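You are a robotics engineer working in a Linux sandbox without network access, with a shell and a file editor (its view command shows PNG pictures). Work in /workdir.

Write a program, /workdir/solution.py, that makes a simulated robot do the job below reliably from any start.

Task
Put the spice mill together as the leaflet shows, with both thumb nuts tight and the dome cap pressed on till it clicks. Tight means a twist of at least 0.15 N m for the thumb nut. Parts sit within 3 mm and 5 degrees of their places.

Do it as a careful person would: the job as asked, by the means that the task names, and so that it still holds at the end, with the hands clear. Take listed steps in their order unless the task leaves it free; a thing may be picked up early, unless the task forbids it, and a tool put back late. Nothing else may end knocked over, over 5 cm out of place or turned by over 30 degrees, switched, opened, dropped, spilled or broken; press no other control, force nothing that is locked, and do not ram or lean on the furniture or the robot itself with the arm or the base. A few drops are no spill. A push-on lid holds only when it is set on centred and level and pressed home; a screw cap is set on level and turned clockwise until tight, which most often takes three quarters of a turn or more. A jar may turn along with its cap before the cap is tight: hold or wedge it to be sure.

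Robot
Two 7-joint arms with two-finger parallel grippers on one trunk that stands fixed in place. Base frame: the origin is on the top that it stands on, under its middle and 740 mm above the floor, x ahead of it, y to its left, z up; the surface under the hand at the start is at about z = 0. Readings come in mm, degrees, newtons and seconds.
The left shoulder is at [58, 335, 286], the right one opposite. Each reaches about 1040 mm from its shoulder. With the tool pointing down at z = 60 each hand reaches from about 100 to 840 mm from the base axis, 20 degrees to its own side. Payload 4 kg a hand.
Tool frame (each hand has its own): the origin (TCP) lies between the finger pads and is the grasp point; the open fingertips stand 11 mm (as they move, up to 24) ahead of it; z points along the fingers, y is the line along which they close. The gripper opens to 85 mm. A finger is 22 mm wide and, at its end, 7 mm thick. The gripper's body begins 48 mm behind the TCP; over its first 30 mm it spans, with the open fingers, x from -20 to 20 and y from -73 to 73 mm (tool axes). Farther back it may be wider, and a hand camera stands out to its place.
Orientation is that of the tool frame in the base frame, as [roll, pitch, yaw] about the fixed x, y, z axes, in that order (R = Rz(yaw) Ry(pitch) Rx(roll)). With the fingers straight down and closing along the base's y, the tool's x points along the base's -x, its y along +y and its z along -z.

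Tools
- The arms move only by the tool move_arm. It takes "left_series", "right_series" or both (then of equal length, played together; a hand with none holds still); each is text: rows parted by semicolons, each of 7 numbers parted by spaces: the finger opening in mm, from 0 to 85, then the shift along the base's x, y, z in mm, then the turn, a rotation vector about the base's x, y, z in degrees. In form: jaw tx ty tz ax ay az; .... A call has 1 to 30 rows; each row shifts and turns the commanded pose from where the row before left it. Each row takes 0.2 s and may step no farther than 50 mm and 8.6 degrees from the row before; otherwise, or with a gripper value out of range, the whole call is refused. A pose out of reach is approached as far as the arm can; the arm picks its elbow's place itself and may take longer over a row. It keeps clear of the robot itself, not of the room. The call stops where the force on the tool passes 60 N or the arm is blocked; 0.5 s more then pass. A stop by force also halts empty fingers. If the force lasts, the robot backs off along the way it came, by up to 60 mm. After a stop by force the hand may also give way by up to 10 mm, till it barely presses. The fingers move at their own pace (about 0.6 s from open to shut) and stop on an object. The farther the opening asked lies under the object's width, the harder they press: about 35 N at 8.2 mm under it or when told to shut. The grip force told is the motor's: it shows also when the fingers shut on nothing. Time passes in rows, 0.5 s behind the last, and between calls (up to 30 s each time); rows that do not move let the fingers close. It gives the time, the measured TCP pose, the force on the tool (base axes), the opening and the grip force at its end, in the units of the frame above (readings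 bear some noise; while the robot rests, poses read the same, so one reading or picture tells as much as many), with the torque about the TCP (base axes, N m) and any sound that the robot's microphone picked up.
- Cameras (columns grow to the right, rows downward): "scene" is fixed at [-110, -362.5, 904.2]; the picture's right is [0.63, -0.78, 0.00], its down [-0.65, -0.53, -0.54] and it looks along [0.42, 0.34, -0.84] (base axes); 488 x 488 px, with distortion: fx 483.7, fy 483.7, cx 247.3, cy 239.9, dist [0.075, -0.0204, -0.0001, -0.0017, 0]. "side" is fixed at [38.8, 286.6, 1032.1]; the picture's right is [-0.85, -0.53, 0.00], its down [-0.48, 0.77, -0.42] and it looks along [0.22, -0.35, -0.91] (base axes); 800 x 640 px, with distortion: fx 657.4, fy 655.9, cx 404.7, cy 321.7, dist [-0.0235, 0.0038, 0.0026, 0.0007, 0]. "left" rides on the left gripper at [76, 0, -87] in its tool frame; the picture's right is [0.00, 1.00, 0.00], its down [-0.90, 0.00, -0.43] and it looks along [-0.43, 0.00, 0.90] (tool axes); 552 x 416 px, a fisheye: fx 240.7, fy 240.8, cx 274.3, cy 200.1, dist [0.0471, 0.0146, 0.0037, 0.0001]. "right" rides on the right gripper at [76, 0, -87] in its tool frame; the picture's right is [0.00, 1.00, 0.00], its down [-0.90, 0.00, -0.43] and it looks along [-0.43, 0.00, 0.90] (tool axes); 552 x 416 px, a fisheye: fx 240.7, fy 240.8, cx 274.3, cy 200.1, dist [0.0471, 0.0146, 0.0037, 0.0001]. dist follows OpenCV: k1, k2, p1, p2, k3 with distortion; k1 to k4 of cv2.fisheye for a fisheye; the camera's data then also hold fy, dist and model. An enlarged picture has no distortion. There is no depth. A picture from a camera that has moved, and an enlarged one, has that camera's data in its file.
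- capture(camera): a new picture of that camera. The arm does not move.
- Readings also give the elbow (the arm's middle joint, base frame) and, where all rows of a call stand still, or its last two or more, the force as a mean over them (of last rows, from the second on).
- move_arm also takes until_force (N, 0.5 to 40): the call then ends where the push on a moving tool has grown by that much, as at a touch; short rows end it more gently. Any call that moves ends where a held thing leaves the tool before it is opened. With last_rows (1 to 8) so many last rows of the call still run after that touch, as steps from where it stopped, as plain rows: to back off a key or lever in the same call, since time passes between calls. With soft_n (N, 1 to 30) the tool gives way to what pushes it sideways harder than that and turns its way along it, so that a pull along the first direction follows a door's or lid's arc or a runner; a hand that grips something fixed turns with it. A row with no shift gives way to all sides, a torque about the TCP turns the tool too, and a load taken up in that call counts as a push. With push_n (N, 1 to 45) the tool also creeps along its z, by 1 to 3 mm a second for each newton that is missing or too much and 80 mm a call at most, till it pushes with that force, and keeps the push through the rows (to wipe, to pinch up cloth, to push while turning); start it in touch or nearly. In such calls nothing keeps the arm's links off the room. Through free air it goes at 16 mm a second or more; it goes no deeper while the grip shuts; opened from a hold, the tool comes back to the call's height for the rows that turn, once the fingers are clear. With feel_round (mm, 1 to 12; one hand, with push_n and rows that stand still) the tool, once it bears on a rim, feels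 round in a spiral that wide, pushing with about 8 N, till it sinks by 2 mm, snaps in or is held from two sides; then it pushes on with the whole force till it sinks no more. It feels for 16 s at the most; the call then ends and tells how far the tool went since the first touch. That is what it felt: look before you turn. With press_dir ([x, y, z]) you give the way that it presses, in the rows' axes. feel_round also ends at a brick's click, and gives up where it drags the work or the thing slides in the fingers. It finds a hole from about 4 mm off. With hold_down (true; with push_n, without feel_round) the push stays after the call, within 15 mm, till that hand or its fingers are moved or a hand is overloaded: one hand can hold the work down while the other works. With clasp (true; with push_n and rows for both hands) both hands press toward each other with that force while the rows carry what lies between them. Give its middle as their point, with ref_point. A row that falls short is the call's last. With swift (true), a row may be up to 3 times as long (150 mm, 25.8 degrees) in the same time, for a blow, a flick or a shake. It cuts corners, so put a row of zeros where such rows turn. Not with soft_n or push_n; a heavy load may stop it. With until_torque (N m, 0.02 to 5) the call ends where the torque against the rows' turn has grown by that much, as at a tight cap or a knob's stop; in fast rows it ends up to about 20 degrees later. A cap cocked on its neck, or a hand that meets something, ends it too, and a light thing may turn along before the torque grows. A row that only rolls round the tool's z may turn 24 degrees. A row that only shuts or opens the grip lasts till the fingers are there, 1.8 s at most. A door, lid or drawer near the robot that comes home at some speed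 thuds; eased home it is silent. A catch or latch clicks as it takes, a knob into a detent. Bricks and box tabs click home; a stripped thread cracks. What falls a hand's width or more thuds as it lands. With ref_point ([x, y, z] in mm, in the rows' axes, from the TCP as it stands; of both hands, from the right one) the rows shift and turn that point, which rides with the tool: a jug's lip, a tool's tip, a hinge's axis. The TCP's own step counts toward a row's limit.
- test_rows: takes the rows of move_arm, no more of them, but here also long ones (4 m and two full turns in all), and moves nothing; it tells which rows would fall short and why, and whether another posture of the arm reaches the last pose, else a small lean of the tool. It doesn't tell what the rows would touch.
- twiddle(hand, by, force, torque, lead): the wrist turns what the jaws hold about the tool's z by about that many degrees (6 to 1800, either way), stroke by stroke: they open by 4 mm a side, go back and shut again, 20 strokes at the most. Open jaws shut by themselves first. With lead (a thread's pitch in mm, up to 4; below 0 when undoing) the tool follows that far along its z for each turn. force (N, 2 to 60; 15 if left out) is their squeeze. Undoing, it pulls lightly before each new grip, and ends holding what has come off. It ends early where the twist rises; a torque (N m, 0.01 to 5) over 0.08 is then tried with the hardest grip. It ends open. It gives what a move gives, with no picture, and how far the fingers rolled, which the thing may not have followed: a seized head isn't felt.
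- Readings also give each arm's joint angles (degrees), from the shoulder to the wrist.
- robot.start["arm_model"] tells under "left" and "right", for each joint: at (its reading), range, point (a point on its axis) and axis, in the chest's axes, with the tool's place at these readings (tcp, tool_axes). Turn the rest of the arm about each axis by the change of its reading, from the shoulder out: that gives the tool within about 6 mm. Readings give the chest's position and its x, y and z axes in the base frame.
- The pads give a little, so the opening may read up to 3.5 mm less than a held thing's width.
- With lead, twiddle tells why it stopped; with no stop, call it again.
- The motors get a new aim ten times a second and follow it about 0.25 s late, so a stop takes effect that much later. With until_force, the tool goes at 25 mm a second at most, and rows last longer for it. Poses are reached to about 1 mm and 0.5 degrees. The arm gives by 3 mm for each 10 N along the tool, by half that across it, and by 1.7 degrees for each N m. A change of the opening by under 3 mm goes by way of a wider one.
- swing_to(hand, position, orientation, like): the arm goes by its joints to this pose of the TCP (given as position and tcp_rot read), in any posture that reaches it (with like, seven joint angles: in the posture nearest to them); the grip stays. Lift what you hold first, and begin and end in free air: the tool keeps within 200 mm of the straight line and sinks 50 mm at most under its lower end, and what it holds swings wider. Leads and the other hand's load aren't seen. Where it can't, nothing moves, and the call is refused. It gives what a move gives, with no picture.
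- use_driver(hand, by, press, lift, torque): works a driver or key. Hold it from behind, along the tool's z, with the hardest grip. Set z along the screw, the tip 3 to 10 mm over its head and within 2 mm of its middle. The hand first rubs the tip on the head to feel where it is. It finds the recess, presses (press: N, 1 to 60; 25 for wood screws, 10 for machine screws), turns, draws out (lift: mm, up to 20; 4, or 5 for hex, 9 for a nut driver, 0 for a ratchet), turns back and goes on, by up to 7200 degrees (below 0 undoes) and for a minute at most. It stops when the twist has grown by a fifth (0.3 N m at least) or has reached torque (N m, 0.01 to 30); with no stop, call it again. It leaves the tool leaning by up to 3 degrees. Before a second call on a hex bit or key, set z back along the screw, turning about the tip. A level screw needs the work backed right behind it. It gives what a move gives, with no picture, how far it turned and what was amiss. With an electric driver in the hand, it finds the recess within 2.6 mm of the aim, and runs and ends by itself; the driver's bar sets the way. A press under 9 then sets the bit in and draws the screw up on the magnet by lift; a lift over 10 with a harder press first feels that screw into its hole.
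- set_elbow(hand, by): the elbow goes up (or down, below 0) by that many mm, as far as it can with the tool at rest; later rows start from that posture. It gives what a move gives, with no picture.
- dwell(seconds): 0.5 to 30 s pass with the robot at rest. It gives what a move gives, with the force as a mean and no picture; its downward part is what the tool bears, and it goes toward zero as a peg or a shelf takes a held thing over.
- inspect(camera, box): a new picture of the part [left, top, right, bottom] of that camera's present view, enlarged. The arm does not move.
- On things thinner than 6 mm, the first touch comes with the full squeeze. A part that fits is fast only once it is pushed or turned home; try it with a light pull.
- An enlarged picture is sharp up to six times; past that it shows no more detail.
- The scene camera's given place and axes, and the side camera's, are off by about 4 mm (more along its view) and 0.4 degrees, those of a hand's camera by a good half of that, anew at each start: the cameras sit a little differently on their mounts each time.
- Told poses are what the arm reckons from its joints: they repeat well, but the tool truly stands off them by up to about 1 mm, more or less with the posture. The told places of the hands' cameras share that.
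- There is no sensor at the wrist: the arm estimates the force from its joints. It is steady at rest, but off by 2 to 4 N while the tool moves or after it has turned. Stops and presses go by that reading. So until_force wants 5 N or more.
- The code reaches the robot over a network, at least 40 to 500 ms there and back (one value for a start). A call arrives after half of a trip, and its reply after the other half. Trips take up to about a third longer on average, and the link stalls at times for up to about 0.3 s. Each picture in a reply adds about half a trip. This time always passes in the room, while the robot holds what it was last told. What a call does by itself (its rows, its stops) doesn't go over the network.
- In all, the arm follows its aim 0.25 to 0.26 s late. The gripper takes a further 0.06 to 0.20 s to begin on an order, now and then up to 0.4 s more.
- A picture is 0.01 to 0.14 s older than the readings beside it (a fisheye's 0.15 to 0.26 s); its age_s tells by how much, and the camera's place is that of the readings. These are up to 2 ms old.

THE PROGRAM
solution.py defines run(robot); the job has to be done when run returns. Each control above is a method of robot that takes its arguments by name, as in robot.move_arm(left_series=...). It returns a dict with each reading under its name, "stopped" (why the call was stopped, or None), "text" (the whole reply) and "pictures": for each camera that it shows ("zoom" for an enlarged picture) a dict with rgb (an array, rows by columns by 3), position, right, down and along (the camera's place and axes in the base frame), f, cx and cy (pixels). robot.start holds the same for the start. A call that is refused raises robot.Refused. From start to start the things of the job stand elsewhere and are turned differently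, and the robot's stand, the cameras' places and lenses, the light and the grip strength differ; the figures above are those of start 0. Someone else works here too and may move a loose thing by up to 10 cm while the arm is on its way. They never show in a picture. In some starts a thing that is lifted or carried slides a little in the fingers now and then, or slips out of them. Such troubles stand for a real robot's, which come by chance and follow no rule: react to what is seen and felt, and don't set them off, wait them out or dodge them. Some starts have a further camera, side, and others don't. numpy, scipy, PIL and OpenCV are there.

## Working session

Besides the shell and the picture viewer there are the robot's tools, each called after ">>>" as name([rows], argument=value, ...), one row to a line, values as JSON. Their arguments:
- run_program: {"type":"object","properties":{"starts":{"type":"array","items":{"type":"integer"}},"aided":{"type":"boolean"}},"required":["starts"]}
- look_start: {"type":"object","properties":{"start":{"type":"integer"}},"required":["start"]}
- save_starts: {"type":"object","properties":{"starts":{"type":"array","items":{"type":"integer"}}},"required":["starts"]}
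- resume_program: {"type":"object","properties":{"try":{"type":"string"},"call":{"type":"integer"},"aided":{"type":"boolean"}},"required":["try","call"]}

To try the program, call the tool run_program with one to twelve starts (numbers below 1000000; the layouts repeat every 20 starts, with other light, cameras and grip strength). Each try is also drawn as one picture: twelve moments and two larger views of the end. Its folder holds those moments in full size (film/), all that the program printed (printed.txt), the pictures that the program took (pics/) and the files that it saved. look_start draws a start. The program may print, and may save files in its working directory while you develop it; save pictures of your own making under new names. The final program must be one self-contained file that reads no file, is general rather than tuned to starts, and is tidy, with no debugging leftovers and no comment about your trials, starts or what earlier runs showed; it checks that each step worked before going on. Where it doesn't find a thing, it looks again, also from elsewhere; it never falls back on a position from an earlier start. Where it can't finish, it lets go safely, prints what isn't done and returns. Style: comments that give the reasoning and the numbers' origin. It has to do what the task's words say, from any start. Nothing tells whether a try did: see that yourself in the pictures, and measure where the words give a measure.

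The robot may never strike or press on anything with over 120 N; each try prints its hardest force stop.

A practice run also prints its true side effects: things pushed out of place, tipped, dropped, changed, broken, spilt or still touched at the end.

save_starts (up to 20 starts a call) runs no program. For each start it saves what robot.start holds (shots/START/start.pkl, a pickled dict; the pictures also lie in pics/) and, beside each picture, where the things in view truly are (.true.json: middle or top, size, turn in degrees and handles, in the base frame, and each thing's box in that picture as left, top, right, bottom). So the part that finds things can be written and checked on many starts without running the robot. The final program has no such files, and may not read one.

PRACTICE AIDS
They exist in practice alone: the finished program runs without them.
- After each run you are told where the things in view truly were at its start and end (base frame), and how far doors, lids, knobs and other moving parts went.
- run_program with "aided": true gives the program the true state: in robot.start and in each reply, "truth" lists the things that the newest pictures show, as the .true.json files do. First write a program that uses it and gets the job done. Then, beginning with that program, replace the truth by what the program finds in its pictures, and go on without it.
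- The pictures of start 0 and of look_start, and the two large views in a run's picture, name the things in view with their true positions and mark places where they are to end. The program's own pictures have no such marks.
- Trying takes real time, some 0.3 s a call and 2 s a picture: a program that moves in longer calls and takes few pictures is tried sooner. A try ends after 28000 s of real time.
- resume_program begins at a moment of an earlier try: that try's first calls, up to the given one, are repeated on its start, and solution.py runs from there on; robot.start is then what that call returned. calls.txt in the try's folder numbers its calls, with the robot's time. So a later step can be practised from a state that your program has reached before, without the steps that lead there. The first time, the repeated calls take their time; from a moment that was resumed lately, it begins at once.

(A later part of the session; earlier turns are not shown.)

View /tmp/m.png

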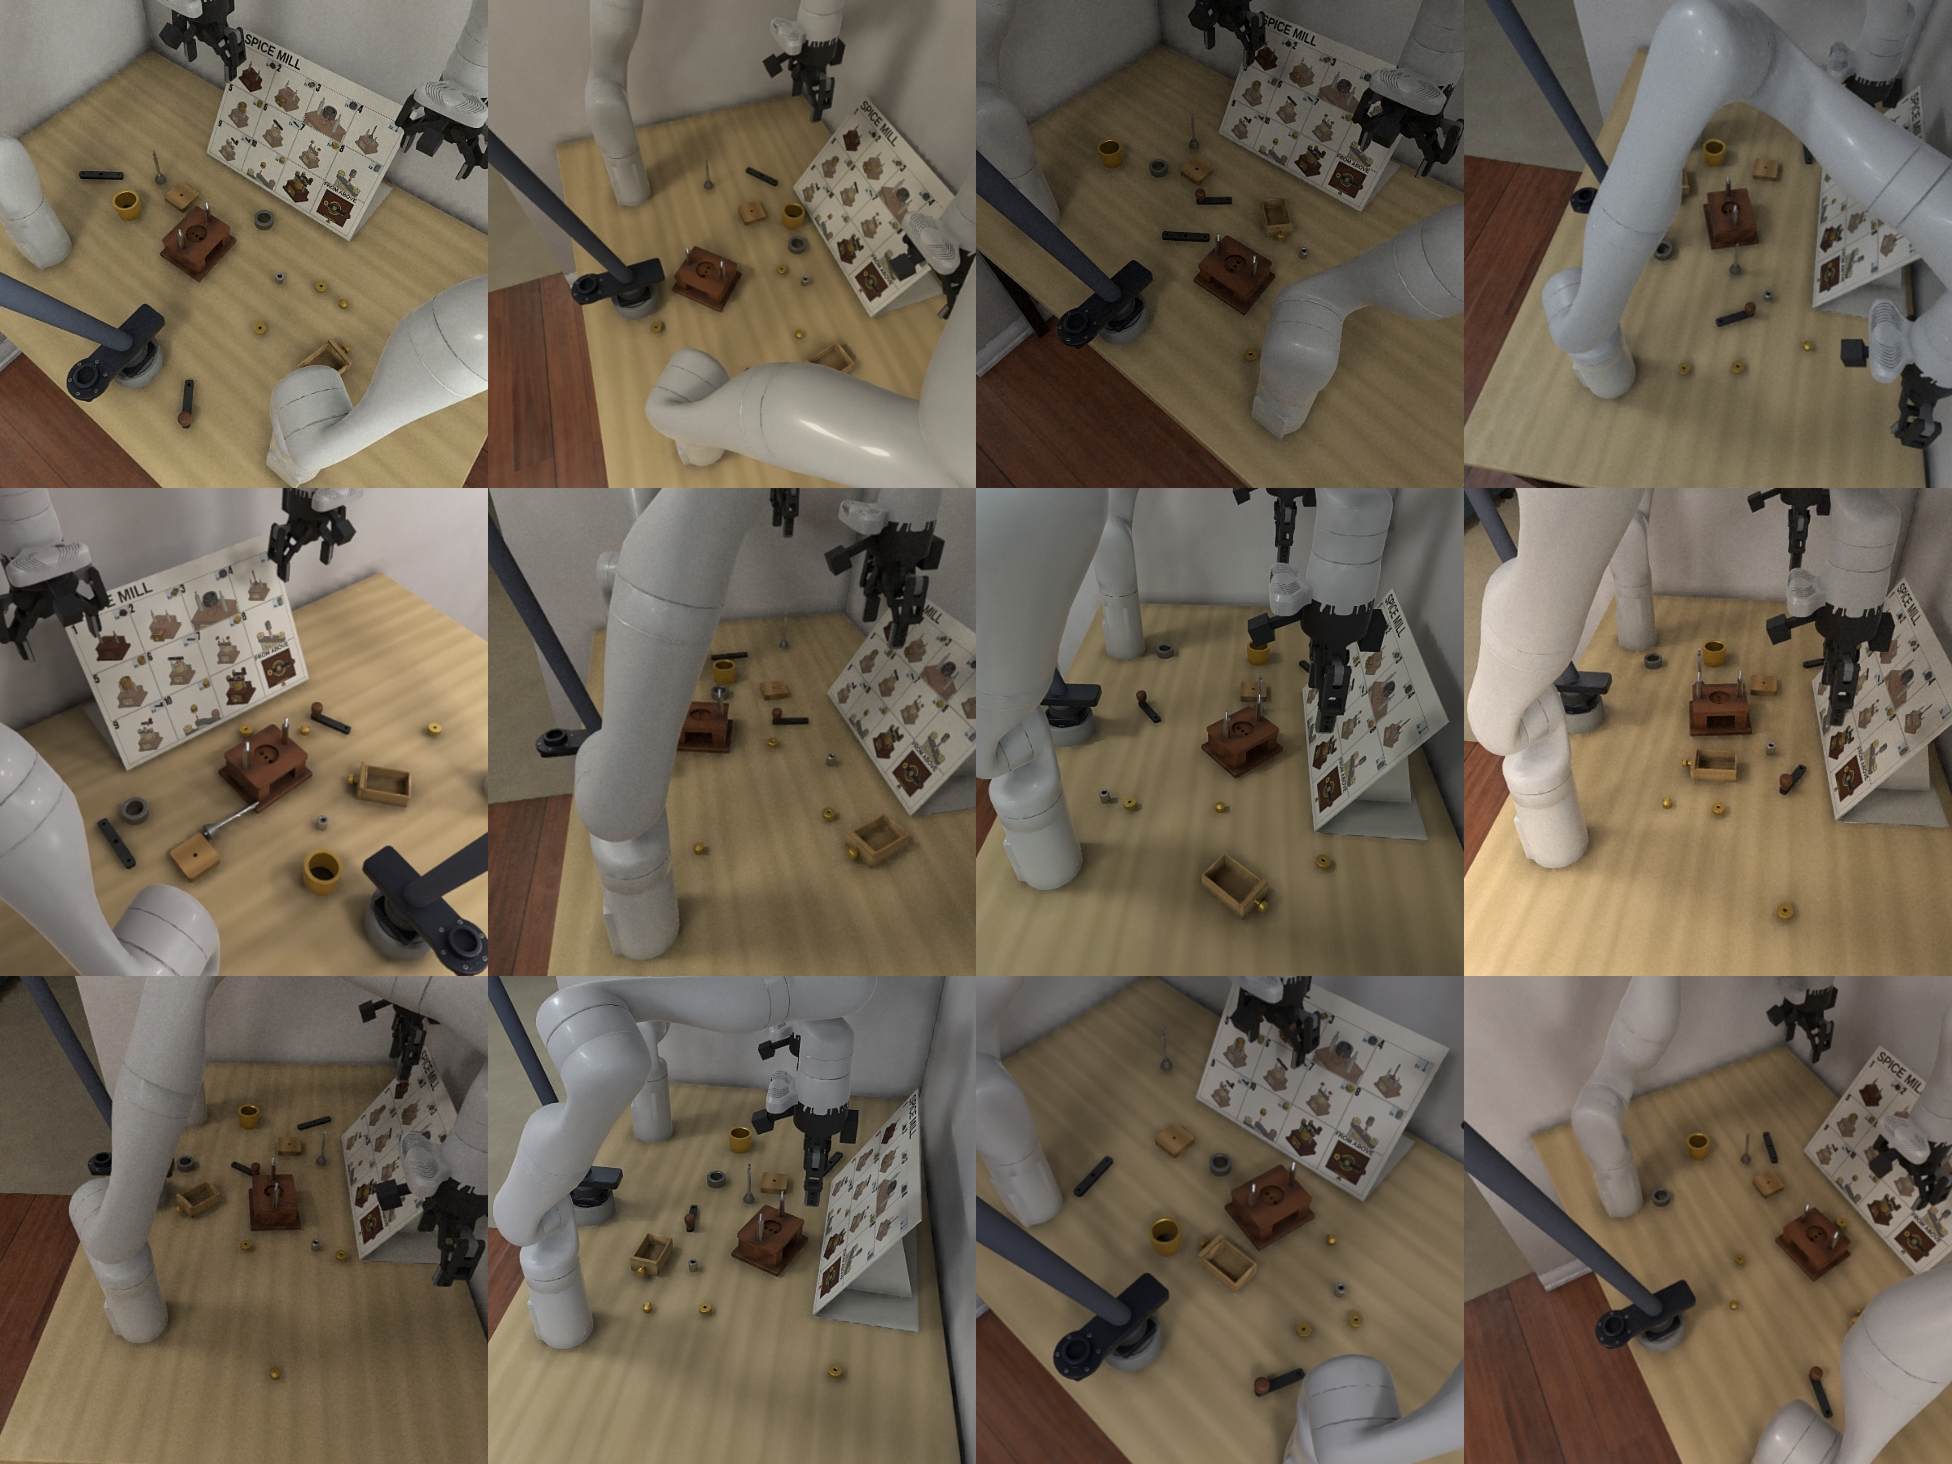

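```bash
cd /workdir; cat > solution.py <<'E'
import numpy as np
from PIL import Image
def run(robot):
    r=robot.move_arm(left_series=";".join(["85 -10 40 0 0 0 0"]*6),right_series=";".join(["85 -10 -30 0 0 0 0"]*6))
    print(r['text']); print(r['pictures'].keys())
    for b in ([200,20,420,240],[205,40,305,140],[285,70,405,190],[200,100,300,200],[280,130,390,240]):
        r=robot.inspect(camera='scene',box=b)
        print({k:v for k,v in r['pictures']['zoom'].items() if k!='rgb'}, r['pictures']['zoom']['rgb'].shape)
    print(r['text'])
    for b in ([290,350,430,490],[210,420,340,550],[370,220,540,350],[520,360,610,440]):
        r=robot.inspect(camera='side',box=b)
E
```

```text
(no output)
```

>>> run_program(starts=[0], aided=true)

```text
start 0: the program ran to its end; ended at 3 s after 10 calls; force stops 0; side effects: none; picture: runs/002_start0/film.png
truly, at the start (base frame, mm): wooden mill box middle [262.0, 78.0, 62.0], turned 2.0 degrees; little mill drawer middle [218.0, -286.0, 18.0], turned 75.0 degrees; grinding ring middle [407.0, 9.0, 10.0], turned -85.0 degrees; grinding spindle middle [347.0, 276.0, 54.0], turned 31.0 degrees; brass hopper middle [237.0, 269.0, 22.0], turned 103.0 degrees; bearing bridge middle [269.0, 397.0, 5.0], turned 127.0 degrees; steel collar middle [309.0, -108.0, 11.0], turned 176.0 degrees; mill crank middle [3.0, -130.0, 19.0], turned -142.0 degrees; thumb nut middle [196.0, -145.0, 7.0], turned -150.0 degrees; thumb nut middle [348.0, -186.0, 7.0], turned -176.0 degrees; dome cap middle [345.0, -242.0, 9.0], turned -140.0 degrees; leaflet middle [579.0, 40.0, 133.0], turned -90.0 degrees; spindle holder middle [340.0, 200.0, 8.0], turned -90.0 degrees
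truly, at the end (base frame, mm): wooden mill box middle [262.0, 78.0, 62.0], turned 2.0 degrees; little mill drawer middle [218.0, -286.0, 18.0], turned 75.0 degrees; grinding ring middle [407.0, 9.0, 10.0], turned -85.0 degrees; grinding spindle middle [347.0, 276.0, 54.0], turned 31.0 degrees; brass hopper middle [237.0, 269.0, 22.0], turned 103.0 degrees; bearing bridge middle [269.0, 397.0, 5.0], turned 127.0 degrees; steel collar middle [309.0, -108.0, 11.0], turned 176.0 degrees; mill crank middle [3.0, -130.0, 19.0], turned -142.0 degrees; thumb nut middle [196.0, -145.0, 7.0], turned -150.0 degrees; thumb nut middle [348.0, -186.0, 7.0], turned -176.0 degrees; dome cap middle [345.0, -242.0, 9.0], turned -140.0 degrees; spindle holder middle [340.0, 200.0, 8.0], turned -90.0 degrees
t: 2.0
left_position: [370.3, 400.2, 335.3]
left_tcp_rot: [-179.8, 0.1, 179.9]
left_wrist_force: [0.2, -1.5, 0.4]
left_moment: [0.22, 0.15, -0.04]
left_grip_width: 85.2
left_grip_force: 0.0
left_joint angles: [-83.1, 15.0, -85.5, 98.4, 15.0, 80.6, 175.4]
left_elbow: [60.8, 432.9, 694.0]
right_position: [417.2, -441.2, 336.6]
right_tcp_rot: [179.8, 0.1, 179.9]
right_wrist_force: [1.2, 0.6, 1.9]
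right_moment: [0.07, 0.26, 0.21]
right_grip_width: 85.2
right_grip_force: 0.1
right_joint angles: [-71.4, 34.8, -92.2, 89.8, 34.6, 91.2, 159.6]
right_elbow: [124.2, -557.0, 634.9]
left joints allow a turn about the tool's z of: [50.0, -360.0]
right joints allow a turn about the tool's z of: [360.0, -40.0]
chest position: [-0.0, -0.1, 285.7]
chest axes: [[1.0, 0.0, 0.0], [0.0, 1.0, 0.0], [0.0, 0.0, 1.0]]
dict_keys([])
{'position': array([-110. , -362.5,  904.2]), 'right': array([ 0.6286, -0.7777,  0.    ]), 'down': array([-0.6528, -0.5276, -0.5436]), 'along': array([ 0.4227,  0.3417, -0.8394]), 'f': 1079.1, 'cx': 105.4, 'cy': 485.5, 'age_s': 0.138} (488, 488, 3)
{'position': array([-110. , -362.5,  904.2]), 'right': array([ 0.6286, -0.7777,  0.    ]), 'down': array([-0.6528, -0.5276, -0.5436]), 'along': array([ 0.4227,  0.3417, -0.8394]), 'f': 2367.9, 'cx': 206.1, 'cy': 971.0, 'age_s': 0.134} (488, 488, 3)
{'position': array([-110. , -362.5,  904.2]), 'right': array([ 0.6286, -0.7777,  0.    ]), 'down': array([-0.6528, -0.5276, -0.5436]), 'along': array([ 0.4227,  0.3417, -0.8394]), 'f': 1979.9, 'cx': -153.5, 'cy': 689.9, 'age_s': 0.121} (488, 488, 3)
{'position': array([-110. , -362.5,  904.2]), 'right': array([ 0.6286, -0.7777,  0.    ]), 'down': array([-0.6528, -0.5276, -0.5436]), 'along': array([ 0.4227,  0.3417, -0.8394]), 'f': 2364.2, 'cx': 230.6, 'cy': 681.3, 'age_s': 0.138} (488, 488, 3)
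{'position': array([-110. , -362.5,  904.2]), 'right': array([ 0.6286, -0.7777,  0.    ]), 'down': array([-0.6528, -0.5276, -0.5436]), 'along': array([ 0.4227,  0.3417, -0.8394]), 'f': 2154.3, 'cx': -145.1, 'cy': 487.6, 'age_s': 0.134} (488, 488, 3)
4.45 times; it has an f, cx and cy of its own
```

```bash
cd /workdir; ls -R runs/002_start0; cat runs/002_start0/calls.txt; cat > mont.py <<'E'
import sys
from PIL import Image
def mont(files,out,cols=3,scale=1):
    ims=[Image.open(f).convert('RGB') for f in files]
    w=max(i.width for i in ims);h=max(i.height for i in ims)
    rows=(len(ims)+cols-1)//cols
    W=Image.new('RGB',(w*cols,h*rows))
    for k,i in enumerate(ims): W.paste(i,(w*(k%cols),h*(k//cols)))
    if scale!=1: W=W.resize((int(W.width*scale),int(W.height*scale)),Image.LANCZOS)
    W.save(out)
if __name__=='__main__':
    mont(sys.argv[4:],sys.argv[1],int(sys.argv[2]),float(sys.argv[3]))
E
python3 mont.py /tmp/m.png 3 1.3 runs/002_start0/pics/*zoom*.png
```

```text
runs/002_start0:
calls.txt
film
film.png
pics
printed.txt
solution.py

runs/002_start0/film:
00_0s.png
01_0s.png
02_0s.png
03_0s.png
04_0s.png
05_0s.png
06_3s.png
07_3s.png
08_3s.png
09_3s.png
10_3s.png
11_3s.png

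runs/002_start0/pics:
000_left.json
000_left.png
000_right.json
000_right.png
000_scene.json
000_scene.png
000_side.json
000_side.png
002_zoom.json
002_zoom.png
003_zoom.json
003_zoom.png
004_zoom.json
004_zoom.png
005_zoom.json
005_zoom.png
006_zoom.json
006_zoom.png
007_zoom.json
007_zoom.png
008_zoom.json
008_zoom.png
009_zoom.json
009_zoom.png
010_zoom.json
010_zoom.png
1 2.0 s move_arm
2 2.1 s inspect
3 2.3 s inspect
4 2.4 s inspect
5 2.5 s inspect
6 2.7 s inspect
7 2.8 s inspect
8 3.0 s inspect
9 3.1 s inspect
10 3.2 s inspect
```

View /tmp/m.png

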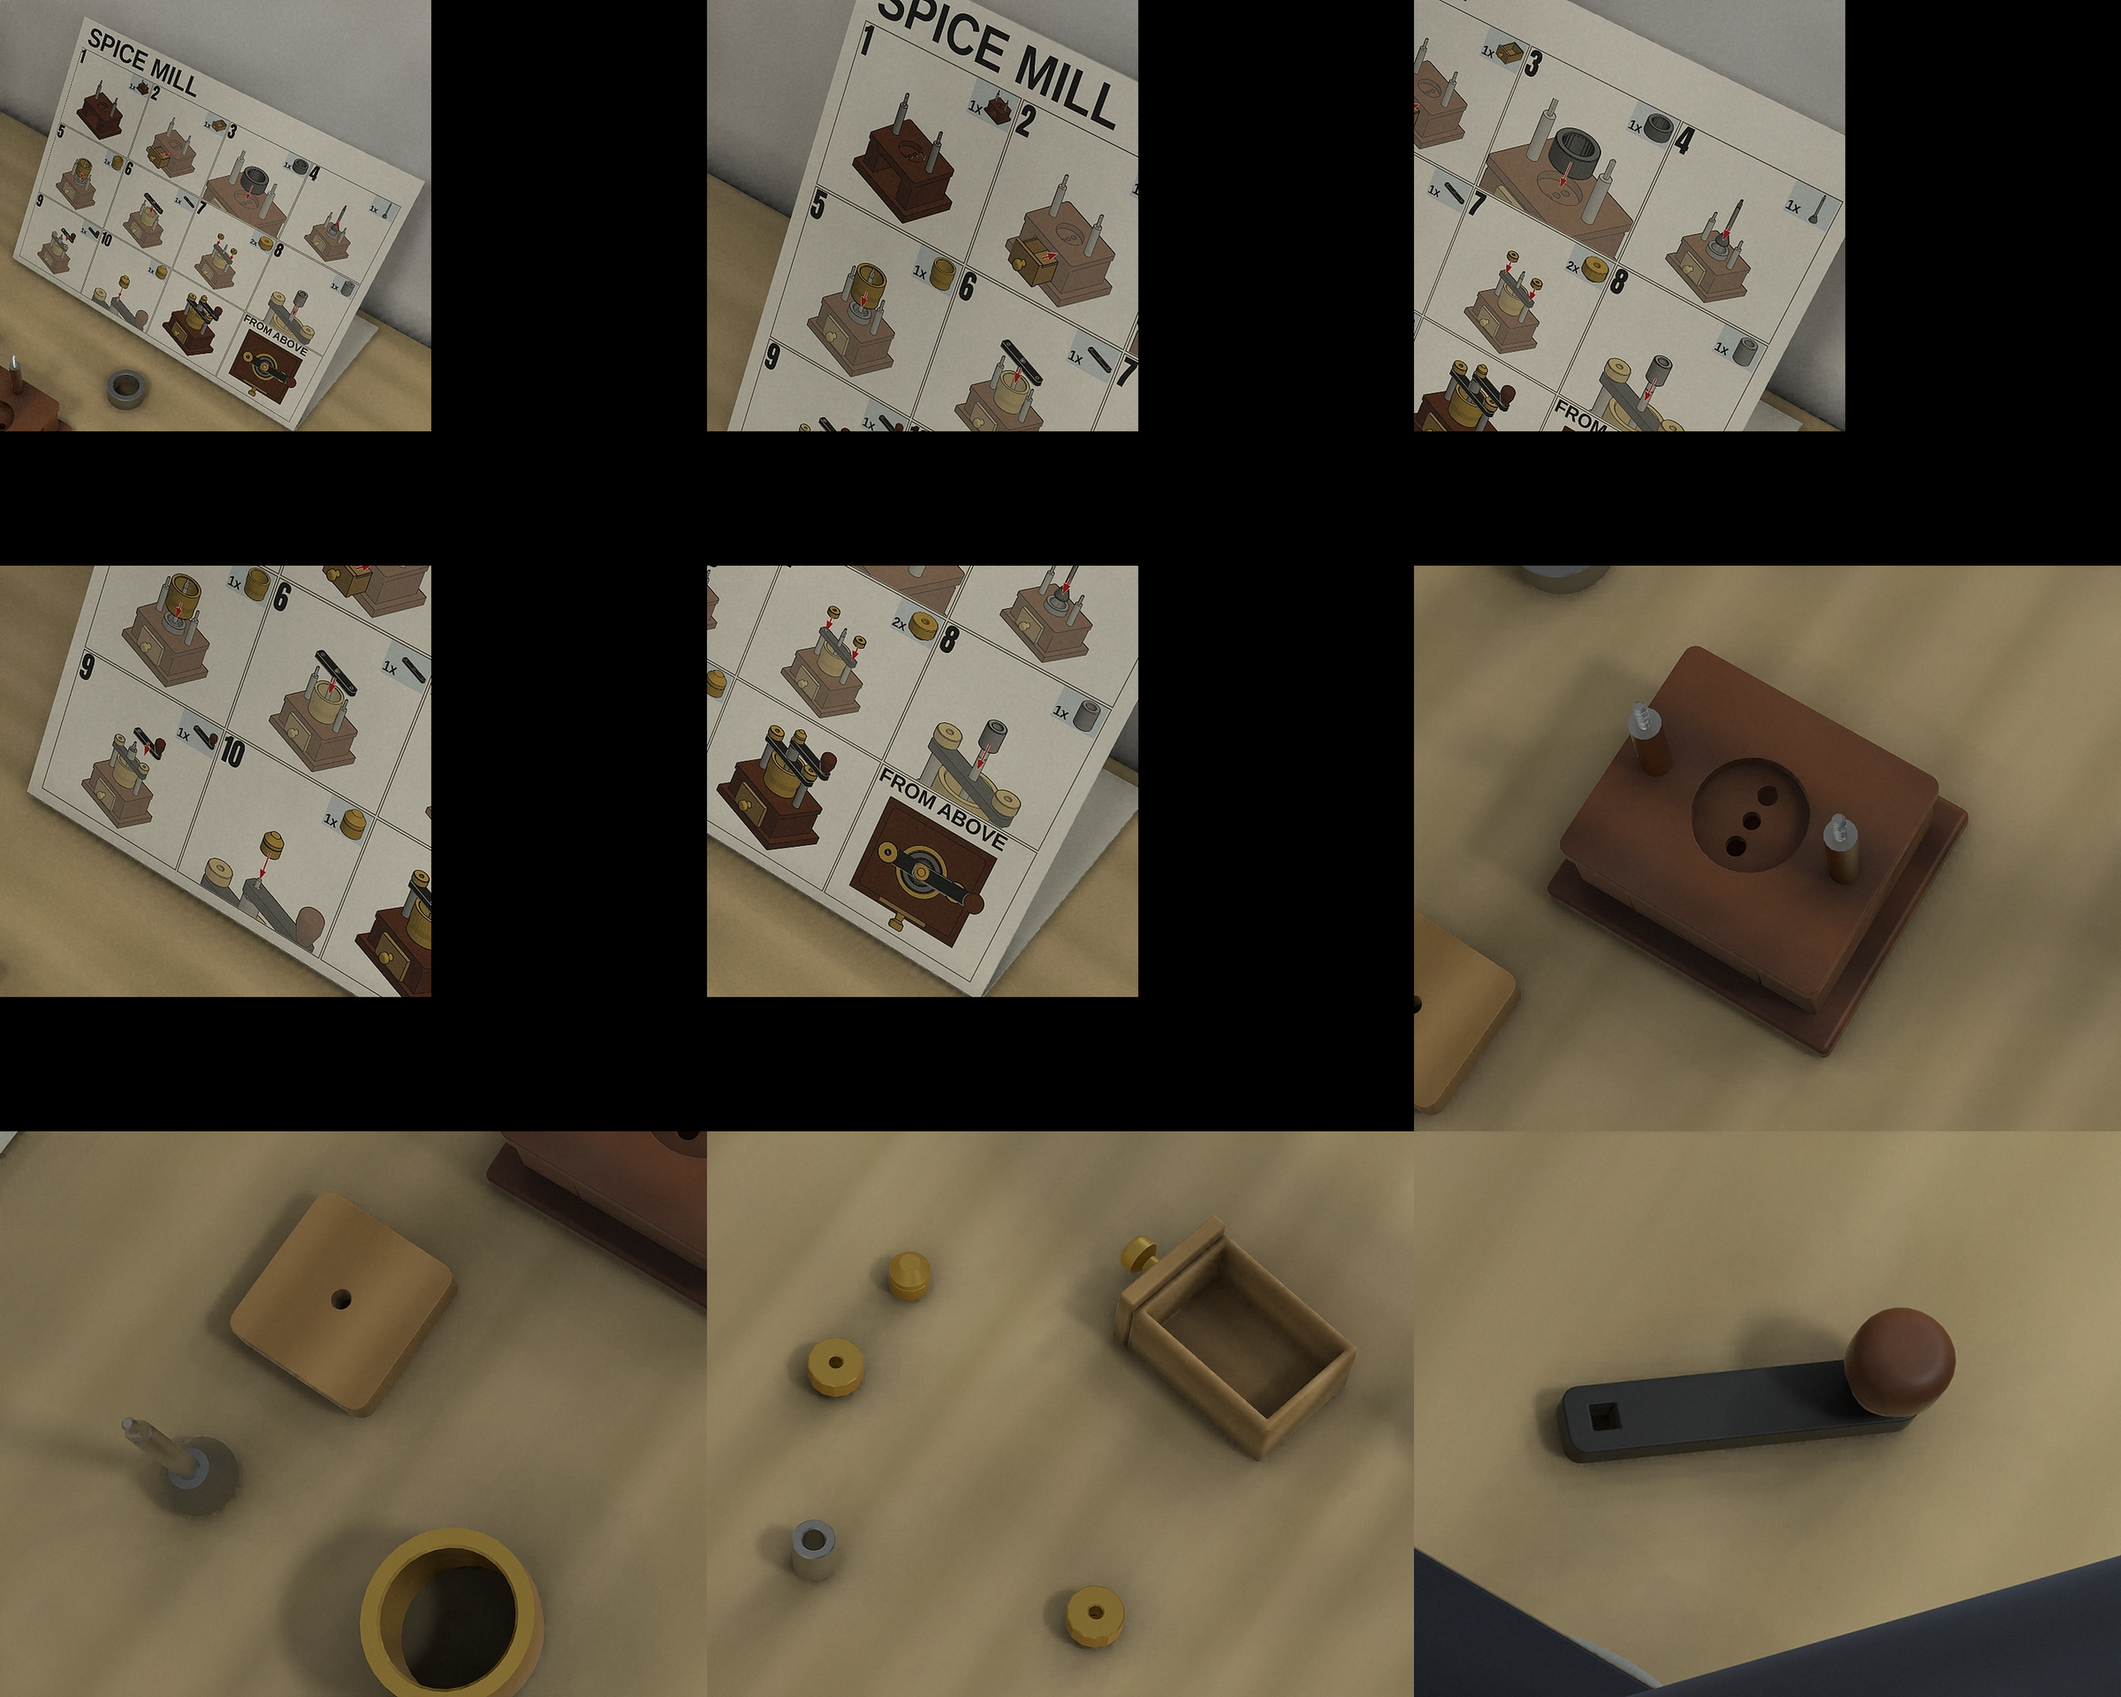

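```bash
mkdir -p /workdir/dev; cd /workdir; cat > dev/lib0.py <<'E'
import numpy as np, cv2, time, json, pickle, os
from scipy.spatial.transform import Rotation as Rot
def rotv(v): return Rot.from_rotvec(np.radians(v)).as_matrix()
def rz(a): return rotv([0,0,a])
def down(yaw,tilt=0):
    """tool pointing down, its x (camera side) toward yaw; tilt>0 leans fingers away from the camera side"""
    return rz(yaw)@np.diag([1.,-1,-1])@rotv([0,-tilt,0])
def project(p,X):
    X=np.asarray(X,float)-p['position']
    x,y,z=X@np.asarray(p['right']),X@np.asarray(p['down']),X@np.asarray(p['along'])
    m=p.get('model')
    if m=='fisheye':
        r=np.hypot(x,y)+1e-9; t=np.arctan2(r,z); k=p['dist']
        s=t*(1+k[0]*t**2+k[1]*t**4+k[2]*t**6+k[3]*t**8)/r
        u,v=x*s,y*s
    else:
        u,v=x/z,y/z
        if m=='radial':
            k1,k2,p1,p2,k3=p['dist']; r2=u*u+v*v; s=1+k1*r2+k2*r2**2+k3*r2**3
            u,v=u*s+2*p1*u*v+p2*(r2+2*u*u),v*s+p1*(r2+2*v*v)+2*p2*u*v
    return np.stack([p['f']*u+p['cx'],p.get('fy',p['f'])*v+p['cy']],-1)
class Arm:
    def __init__(s,robot,side):
        s.robot=robot;s.side=side;s.take(robot.start);s.jaw=min(85,s.width);s.cp,s.cR=s.p.copy(),s.R.copy()
        pic=robot.start['pictures'].get(side) or robot.capture(camera=side)['pictures'][side]
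        s.lens={k:v for k,v in pic.items() if k in('f','fy','cx','cy','dist','model')}
        s.cam_p=s.R.T@(pic['position']-s.p); s.cam_R=s.R.T@np.array([pic['right'],pic['down'],pic['along']]).T
    def take(s,r):
        s.last=r;s.p=np.array(r[s.side+'_position']);s.R=Rot.from_euler('xyz',r[s.side+'_tcp_rot'],degrees=True).as_matrix()
        s.width=r[s.side+'_grip_width'];s.q=r[s.side+'_joint angles'];s.F=np.array(r[s.side+'_wrist_force'])
    def rows(s,rows,**k):
        r=s.robot.move_arm(**{s.side+'_series':';'.join(' '.join('%.3f'%x for x in w) for w in rows)},**k)
        s.take(r)
        for w in rows: s.cp=s.cp+w[1:4]; s.cR=rotv(w[4:])@s.cR
        if r['stopped'] or k.get('push_n') or k.get('soft_n'): s.cp,s.cR=s.p.copy(),s.R.copy()
        return r
    def go(s,p=None,R=None,jaw=None,step=40,**k):
        p=s.cp if p is None else np.array(p,float);R=s.cR if R is None else R
        if jaw is not None:s.jaw=jaw
        d=p-s.cp;w=Rot.from_matrix(R@s.cR.T).as_rotvec(degrees=True)
        n=int(max(1,np.ceil(np.linalg.norm(d)/step),np.ceil(np.linalg.norm(w)/8)))
        rows=[np.r_[s.jaw,d/n,w/n]]*n
        for i in range(0,n,30):
            r=s.rows(rows[i:i+30],**k)
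            if r['stopped']: break
        print(s.side,'go',np.round(p,1),'err',np.round(s.p-p,1),np.round(Rot.from_matrix(s.R@R.T).as_rotvec(degrees=True),1),'F',s.F,'w',s.width,'q',s.q,r['stopped'],extra(r))
        return r
    def cam(s):
        M=s.R@s.cam_R
        return dict(s.lens,position=s.p+s.R@s.cam_p,right=M[:,0],down=M[:,1],along=M[:,2])
    def zoom(s,X,rad):
        c=s.cam();X=np.array(X,float)
        uv=project(c,X+rad*np.r_[np.eye(3),-np.eye(3)])
        lo,hi=uv.min(0),uv.max(0);m=(lo+hi)/2;h=max((hi-lo)[1]/2,(hi-lo)[0]/2*416/552,35);w=h*552/416
        b=[max(0,m[0]-w),max(0,m[1]-h),min(552,m[0]+w),min(416,m[1]+h)]
        r=s.robot.inspect(camera=s.side,box=[int(x) for x in b])
        return r['pictures']['zoom']
def extra(r):
    return [l for l in r['text'].split('\n') if not l.startswith(('t:','left_','right_','chest'))]
E
cat > dev/e1.py <<'E'
def run(robot):
    print(os.getcwd(),os.listdir('.'),os.path.exists('/workdir/dev'))
    L=Arm(robot,'left');R=Arm(robot,'right')
    print(L.cam_p,L.cam_R,R.cam_p)
    t=time.time()
    L.go([300,200,300],down(-90))
    for i in range(3): L.go()
    print(time.time()-t);t=time.time()
    robot.capture(camera='left');print(time.time()-t)
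    R.go([300,-200,300],down(90))
    robot.capture(camera='right')
    L.go([250,150,300],down(0));robot.capture(camera='left')
    R.go([250,-200,300],down(0));robot.capture(camera='right')
    r=robot.test_rows(right_series='85 -247 70 0 0 0 0; 85 0 0 -290 0 0 0');print(r)
    r=robot.test_rows(right_series='85 -188 -38 0 0 0 0; 85 0 0 -290 0 0 0');print(r)
    r=robot.test_rows(right_series='85 0 0 0 0 0 170; 85 0 0 0 0 0 170; 85 0 0 0 0 0 170');print(r)
    r=robot.test_rows(right_series='85 0 0 0 0 0 -170; 85 0 0 0 0 0 -170; 85 0 0 0 0 0 -170');print(r)
    r=robot.test_rows(right_series='85 0 350 0 0 0 0');print(r)
    r=robot.test_rows(right_series='85 0 0 -10 0 0 0');print(r)
    R.go([350,-400,300],down(0))
    # box, from round about
    for yaw in (0,-60,-120,-180):
        L.go([262,78,175],down(yaw)); L.zoom([262,78,70],80)
    for yaw in (-60,60,120):
        L.go([262,78,175],down(yaw)); L.zoom([262,78,70],80)
    robot.capture(camera='scene')
    robot.inspect(camera='scene',box=[110,100,280,270])
    robot.inspect(camera='scene',box=[40,280,190,430])
    robot.inspect(camera='side',box=[470,390,640,530])
    L.go([262,78,250],down(0))
    print(L.last['truth'])
E
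cat dev/lib0.py dev/e1.py > solution.py
```

```text
(no output)
```

>>> run_program(starts=[0], aided=true)

```text
start 0: the program ran to its end; ended at 41 s after 37 calls; force stops 0; side effects: none; picture: runs/003_start0/film.png
truly, at the start (base frame, mm): wooden mill box middle [262.0, 78.0, 62.0], turned 2.0 degrees; little mill drawer middle [218.0, -286.0, 18.0], turned 75.0 degrees; grinding ring middle [407.0, 9.0, 10.0], turned -85.0 degrees; grinding spindle middle [347.0, 276.0, 54.0], turned 31.0 degrees; brass hopper middle [237.0, 269.0, 22.0], turned 103.0 degrees; bearing bridge middle [269.0, 397.0, 5.0], turned 127.0 degrees; steel collar middle [309.0, -108.0, 11.0], turned 176.0 degrees; mill crank middle [3.0, -130.0, 19.0], turned -142.0 degrees; thumb nut middle [196.0, -145.0, 7.0], turned -150.0 degrees; thumb nut middle [348.0, -186.0, 7.0], turned -176.0 degrees; dome cap middle [345.0, -242.0, 9.0], turned -140.0 degrees; leaflet middle [579.0, 40.0, 133.0], turned -90.0 degrees; spindle holder middle [340.0, 200.0, 8.0], turned -90.0 degrees
truly, at the end (base frame, mm): wooden mill box middle [262.0, 78.0, 62.0], turned 2.0 degrees; little mill drawer middle [218.0, -286.0, 18.0], turned 75.0 degrees; grinding ring middle [407.0, 9.0, 10.0], turned -85.0 degrees; grinding spindle middle [347.0, 276.0, 54.0], turned 31.0 degrees; brass hopper middle [237.0, 269.0, 22.0], turned 103.0 degrees; bearing bridge middle [269.0, 397.0, 5.0], turned 127.0 degrees; steel collar middle [309.0, -108.0, 11.0], turned 176.0 degrees; mill crank middle [3.0, -130.0, 19.0], turned -142.0 degrees; thumb nut middle [196.0, -145.0, 7.0], turned -150.0 degrees; thumb nut middle [348.0, -186.0, 7.0], turned -176.0 degrees;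 dome cap middle [345.0, -242.0, 9.0], turned -140.0 degrees; spindle holder middle [340.0, 200.0, 8.0], turned -90.0 degrees; leaflet middle [579.0, 40.0, 133.0], turned -90.0 degrees
joints allow a turn about the tool's z of: [160.0, -150.0]"]
left go [262.  78. 175.] err [-0.8 -1.1  0.4] [-0.2 -0.1 -0.1] F [ 0.5 -1.2  1.9] w 85.2 q [-73.3, -40.6, -89.3, 118.6, -44.4, 69.0, -56.6] None ["left joints allow a turn about the tool's z of: [280.0, -20.0]"]
left go [262.  78. 175.] err [-0.2 -0.4  0.3] [ 0.1 -0.1  0. ] F [ 0.3 -0.7  1.3] w 85.2 q [-73.5, -46.7, -83.7, 118.4, -48.4, 75.1, -111.2] None ["left joints allow a turn about the tool's z of: [340.0, 0.0]"]
left go [262.  78. 250.] err [-0.8 -0.6  1. ] [-0.1 -0.1 -0.2] F [ 0.6 -2.   0.6] w 85.2 q [-71.6, -16.6, -105.2, 109.9, -17.5, 66.5, -26.9] None ["left joints allow a turn about the tool's z of: [220.0, -120.0]"]
[{'name': 'wooden mill box', 'centre': [262.0, 78.0, 62.0], 'size': [130.0, 112.0, 124.0], 'yaw': 2.0, 'tilt': 0, 'foot_top_z': [0.0, 124.0]}, {'name': 'little mill drawer', 'centre': [218.0, -286.0, 18.0], 'size': [58.0, 105.0, 36.0], 'yaw': 75.0, 'tilt': 0, 'foot_top_z': [0.0, 36.0]}, {'name': 'grinding ring', 'centre': [407.0, 9.0, 10.0], 'size': [44.0, 44.0, 20.0], 'yaw': -85.0, 'tilt': 0, 'foot_top_z': [0.0, 20.0]}, {'name': 'grinding spindle', 'centre': [347.0, 276.0, 54.0], 'size': [27.0, 27.0, 108.0], 'yaw': 31.0, 'tilt': 0, 'foot_top_z': [0.0, 108.0]}, {'name': 'brass hopper', 'centre': [237.0, 269.0, 22.0], 'size': [58.0, 58.0, 45.0], 'yaw': 103.0, 'tilt': 0, 'foot_top_z': [0.0, 45.0]}, {'name': 'bearing bridge', 'centre': [269.0, 397.0, 5.0], 'size': [104.0, 18.0, 9.0], 'yaw': 127.0, 'tilt': 0, 'foot_top_z': [0.0, 9.0]}, {'name': 'steel collar', 'centre': [309.0, -108.0, 11.0], 'size': [18.0, 18.0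, 22.0], 'yaw': 176.0, 'tilt': 0, 'foot_top_z': [0.0, 22.0]}, {'name': 'mill crank', 'centre': [3.0, -130.0, 19.0], 'size': [84.0, 23.0, 38.0], 'yaw': -142.0, 'tilt': 0, 'foot_top_z': [0.0, 38.0]}, {'name': 'thumb nut', 'centre': [196.0, -145.0, 7.0], 'size': [24.0, 24.0, 14.0], 'yaw': -150.0, 'tilt': 0, 'foot_top_z': [0.0, 14.0]}, {'name': 'thumb nut', 'centre': [348.0, -186.0, 7.0], 'size': [24.0, 24.0, 14.0], 'yaw': -176.0, 'tilt': 0, 'foot_top_z': [0.0, 14.0]}, {'name': 'dome cap', 'centre': [345.0, -242.0, 9.0], 'size': [18.0, 18.0, 17.0], 'yaw': -140.0, 'tilt': 0, 'foot_top_z': [0.0, 17.0]}, {'name': 'spindle holder', 'centre': [340.0, 200.0, 8.0], 'size': [60.0, 60.0, 16.0], 'yaw': -90.0, 'tilt': 0, 'foot_top_z': [0.0, 16.0]}, {'name': 'leaflet', 'centre': [579.0, 40.0, 133.0], 'size': [420.0, 193.0, 265.0], 'yaw': -90.0, 'tilt': 0, 'foot_top_z': [0.0, 265.0]}]
```

```bash
cd /workdir; cut -c1-420 runs/003_start0/printed.txt | head -32; python3 mont.py /tmp/m.png 3 1 runs/003_start0/pics/*zoom*.png; python3 - <<'E'
import sys; sys.path.insert(0,'/workdir')
from mont import mont; import glob
f=sorted(glob.glob('/workdir/runs/003_start0/pics/*.png'));print([x[-14:] for x in f])
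z=[x for x in f if 'zoom' in x]
mont(z[:4]+[x for x in f if 'left' in x][-1:]+[x for x in f if 'right' in x][-1:]+[x for x in f if 'scene' in x][-1:]+z[7:9],'/tmp/m.png',3)
E
```

```text
/workdir/runs/003_start0 ['.link', 'solution.py', 'printed.txt', 'pics'] True
[ 75.8   0.2 -85.9] [[-1.500e-03 -9.028e-01 -4.302e-01]
 [ 1.000e+00 -5.000e-04 -2.400e-03]
 [ 2.000e-03 -4.302e-01  9.028e-01]] [ 7.57479252e+01 -8.05699091e-02 -8.70326107e+01]
left go [300. 200. 300.] err [ 0.1 -0.2  0. ] [ 0.2 -0.2 -0.1] F [ 2.7 -2.   1.3] w 85.2 q [-22.9, -3.8, -47.3, 110.3, -2.7, 72.2, 66.6] None ["left joints allow a turn about the tool's z of: [110.0, -320.0]"]
left go [300. 200. 300.] err [ 0.2 -0.4  0. ] [ 0.2 -0.1 -0.3] F [ 2.4 -1.4  1.3] w 85.2 q [-22.9, -3.7, -47.3, 110.2, -2.6, 72.3, 66.7] None ["left joints allow a turn about the tool's z of: [110.0, -320.0]"]
left go [300. 200. 300.] err [ 0.1 -0.4  0. ] [ 0.2 -0.1 -0.3] F [ 2.1 -1.5  1.2] w 85.2 q [-22.9, -3.7, -47.3, 110.2, -2.6, 72.2, 66.7] None ["left joints allow a turn about the tool's z of: [110.0, -320.0]"]
left go [300. 200. 300.] err [ 0.2 -0.4  0. ] [ 0.2 -0.1 -0.3] F [ 2.4 -1.   1. ] w 85.2 q [-22.9, -3.7, -47.3, 110.2, -2.6, 72.2, 66.7] None ["left joints allow a turn about the tool's z of: [110.0, -320.0]"]
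3.348721981048584
2.6330273151397705
right go [ 300. -200.  300.] err [-0.4 -0.5 -0.9] [-0.3 -0.2 -0.3] F [ 0.4 -0.4 -2.8] w 85.2 q [-51.7, -8.6, -69.1, 110.1, -8.0, 73.0, 74.8] None ["right joints allow a turn about the tool's z of: [320.0, -110.0]"]
left go [250. 150. 300.] err [-0.3 -1.   0.5] [ 0.2 -0.1  0.1] F [ 2.  -1.2  0.2] w 85.2 q [-38.2, -13.5, -65.2, 111.3, -12.5, 74.8, -23.2] None ["left joints allow a turn about the tool's z of: [210.0, -220.0]"]
right go [ 250. -200.  300.] err [-0.7  0.1  0.1] [-0.2  0.   0. ] F [-0.9 -0.8 -4.9] w 85.2 q [-67.8, -37.6, -53.6, 115.3, -29.3, 89.3, 21.1] None ["right joints allow a turn about the tool's z of: [230.0, -200.0]"]
{'stopped': None, 'text': 'right hand would fall short: row 2 (row 2: joint 4 at its end (1 is at the shoulder); short by 73.0 mm and 0.0 degrees; no clear posture reaches the last pose from here; it does with the tool turned by [0.0, -15.0, 0.0] degrees about the base axes)', 'right hand would fall short': 'row 2 (row 2: joint 4 at its end (1 is at the shoulder); short by 73.0 mm and 0.0 degrees; no clear posture re
{'stopped': None, 'text': "right hand would fall short: row 1, 2 (row 1: the arm would meet the robot's body; short by 36.0 mm and 0.0 degrees; no clear posture reaches the last pose from here)", 'right hand would fall short': "row 1, 2 (row 1: the arm would meet the robot's body; short by 36.0 mm and 0.0 degrees; no clear posture reaches the last pose from here)", 'truth': [{'name': 'wooden mill box', 'centre': [262
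{'stopped': None, 'text': 'right hand would fall short: row 2, 3 (row 2: joint 6, 7 at its end (1 is at the shoulder); short by 1.0 mm and 34.0 degrees; another posture of the arm reaches the last pose)', 'right hand would fall short': 'row 2, 3 (row 2: joint 6, 7 at its end (1 is at the shoulder); short by 1.0 mm and 34.0 degrees; another posture of the arm reaches the last pose)', 'truth': [{'name': 'wooden mill bo
{'stopped': None, 'text': 'right hand would fall short: row 2, 3 (row 2: joint 6, 7 at its end (1 is at the shoulder); short by 1.0 mm and 102.0 degrees; another posture of the arm reaches the last pose)', 'right hand would fall short': 'row 2, 3 (row 2: joint 6, 7 at its end (1 is at the shoulder); short by 1.0 mm and 102.0 degrees; another posture of the arm reaches the last pose)', 'truth': [{'name': 'wooden mill 
{'stopped': None, 'text': "right hand would fall short: row 1 (row 1: the arm would meet the robot's body; short by 109.0 mm and 0.0 degrees; no clear posture reaches the last pose from here; it does with the tool turned by [30.0, 0.0, 0.0] degrees about the base axes)", 'right hand would fall short': "row 1 (row 1: the arm would meet the robot's body; short by 109.0 mm and 0.0 degrees; no clear posture reaches the l
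{'stopped': None, 'text': 'every row is in reach', 'every row is in reach': '', 'truth': [{'name': 'wooden mill box', 'centre': [262.0, 78.0, 62.0], 'size': [130.0, 112.0, 124.0], 'yaw': 2.0, 'tilt': 0, 'foot_top_z': [0.0, 124.0]}, {'name': 'little mill drawer', 'centre': [218.0, -286.0, 18.0], 'size': [58.0, 105.0, 36.0], 'yaw': 75.0, 'tilt': 0, 'foot_top_z': [0.0, 36.0]}, {'name': 'grinding ring', 'centre': [407.0,
right go [ 350. -400.  300.] err [-0.6 -0.6 -0.6] [-0.  -0.   0.1] F [-0.6 -1.7 -5.6] w 85.2 q [-118.4, -8.8, -92.3, 106.6, -9.2, 73.3, 28.8] None ["right joints allow a turn about the tool's z of: [270.0, -150.0]"]
left go [262.  78. 175.] err [-0.3  0.7 -0.3] [ 0.3 -0.  -0.1] F [-0.4 -1.8  1.9] w 85.2 q [-79.5, -25.9, -109.4, 118.5, -29.4, 56.2, -14.3] None ["left joints allow a turn about the tool's z of: [220.0, -100.0]"]
left go [262.  78. 175.] err [-0.1 -0.4  0.7] [ 0.  -0.  -0.3] F [ 2.1 -1.8  1.3] w 85.2 q [-89.9, -18.8, -126.5, 118.7, -19.3, 51.6, 34.5] None ["left joints allow a turn about the tool's z of: [160.0, -170.0]"]
left go [262.  78. 175.] err [-0.5 -0.4  0.5] [ 0.  -0.1 -0. ] F [ 1.  -1.2 -0.2] w 85.2 q [-99.5, -15.6, -139.7, 119.1, -13.1, 49.5, 87.3] None ["left joints allow a turn about the tool's z of: [100.0, -230.0]"]
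left go [262.  78. 175.] err [-0.2 -0.5  0.1] [ 0.1 -0.1  0. ] F [-1.3 -0.7  0.5] w 85.2 q [-110.4, -13.9, -153.2, 119.3, -8.2, 48.5, 142.0] None ["left joints allow a turn about the tool's z of: [40.0, -290.0]"]
left go [262.  78. 175.] err [-0.4 -0.2  0.8] [ 0.1 -0.2 -0. ] F [ 0.9 -2.2  2. ] w 85.2 q [-85.9, -20.5, -121.0, 118.6, -21.9, 52.5, 37.0] None ["left joints allow a turn about the tool's z of: [160.0, -150.0]"]
left go [262.  78. 175.] err [-0.8 -1.1  0.4] [-0.2 -0.1 -0.1] F [ 0.5 -1.2  1.9] w 85.2 q [-73.3, -40.6, -89.3, 118.6, -44.4, 69.0, -56.6] None ["left joints allow a turn about the tool's z of: [280.0, -20.0]"]
left go [262.  78. 175.] err [-0.2 -0.4  0.3] [ 0.1 -0.1  0. ] F [ 0.3 -0.7  1.3] w 85.2 q [-73.5, -46.7, -83.7, 118.4, -48.4, 75.1, -111.2] None ["left joints allow a turn about the tool's z of: [340.0, 0.0]"]
left go [262.  78. 250.] err [-0.8 -0.6  1. ] [-0.1 -0.1 -0.2] F [ 0.6 -2.   0.6] w 85.2 q [-71.6, -16.6, -105.2, 109.9, -17.5, 66.5, -26.9] None ["left joints allow a turn about the tool's z of: [220.0, -120.0]"]
[{'name': 'wooden mill box', 'centre': [262.0, 78.0, 62.0], 'size': [130.0, 112.0, 124.0], 'yaw': 2.0, 'tilt': 0, 'foot_top_z': [0.0, 124.0]}, {'name': 'little mill drawer', 'centre': [218.0, -286.0, 18.0], 'size': [58.0, 105.0, 36.0], 'yaw': 75.0, 'tilt': 0, 'foot_top_z': [0.0, 36.0]}, {'name': 'grinding ring', 'centre': [407.0, 9.0, 10.0], 'size': [44.0, 44.0, 20.0], 'yaw': -85.0, 'tilt': 0, 'foot_top_z': [0.0, 20.
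['s/000_left.png', '/000_right.png', '/000_scene.png', 's/000_side.png', 's/006_left.png', '/008_right.png', 's/011_left.png', '/013_right.png', 's/023_zoom.png', 's/025_zoom.png', 's/028_zoom.png', 's/030_zoom.png', 's/033_zoom.png', 's/035_zoom.png', 's/038_zoom.png', '/039_scene.png', 's/040_zoom.png', 's/041_zoom.png', 's/042_zoom.png']
```

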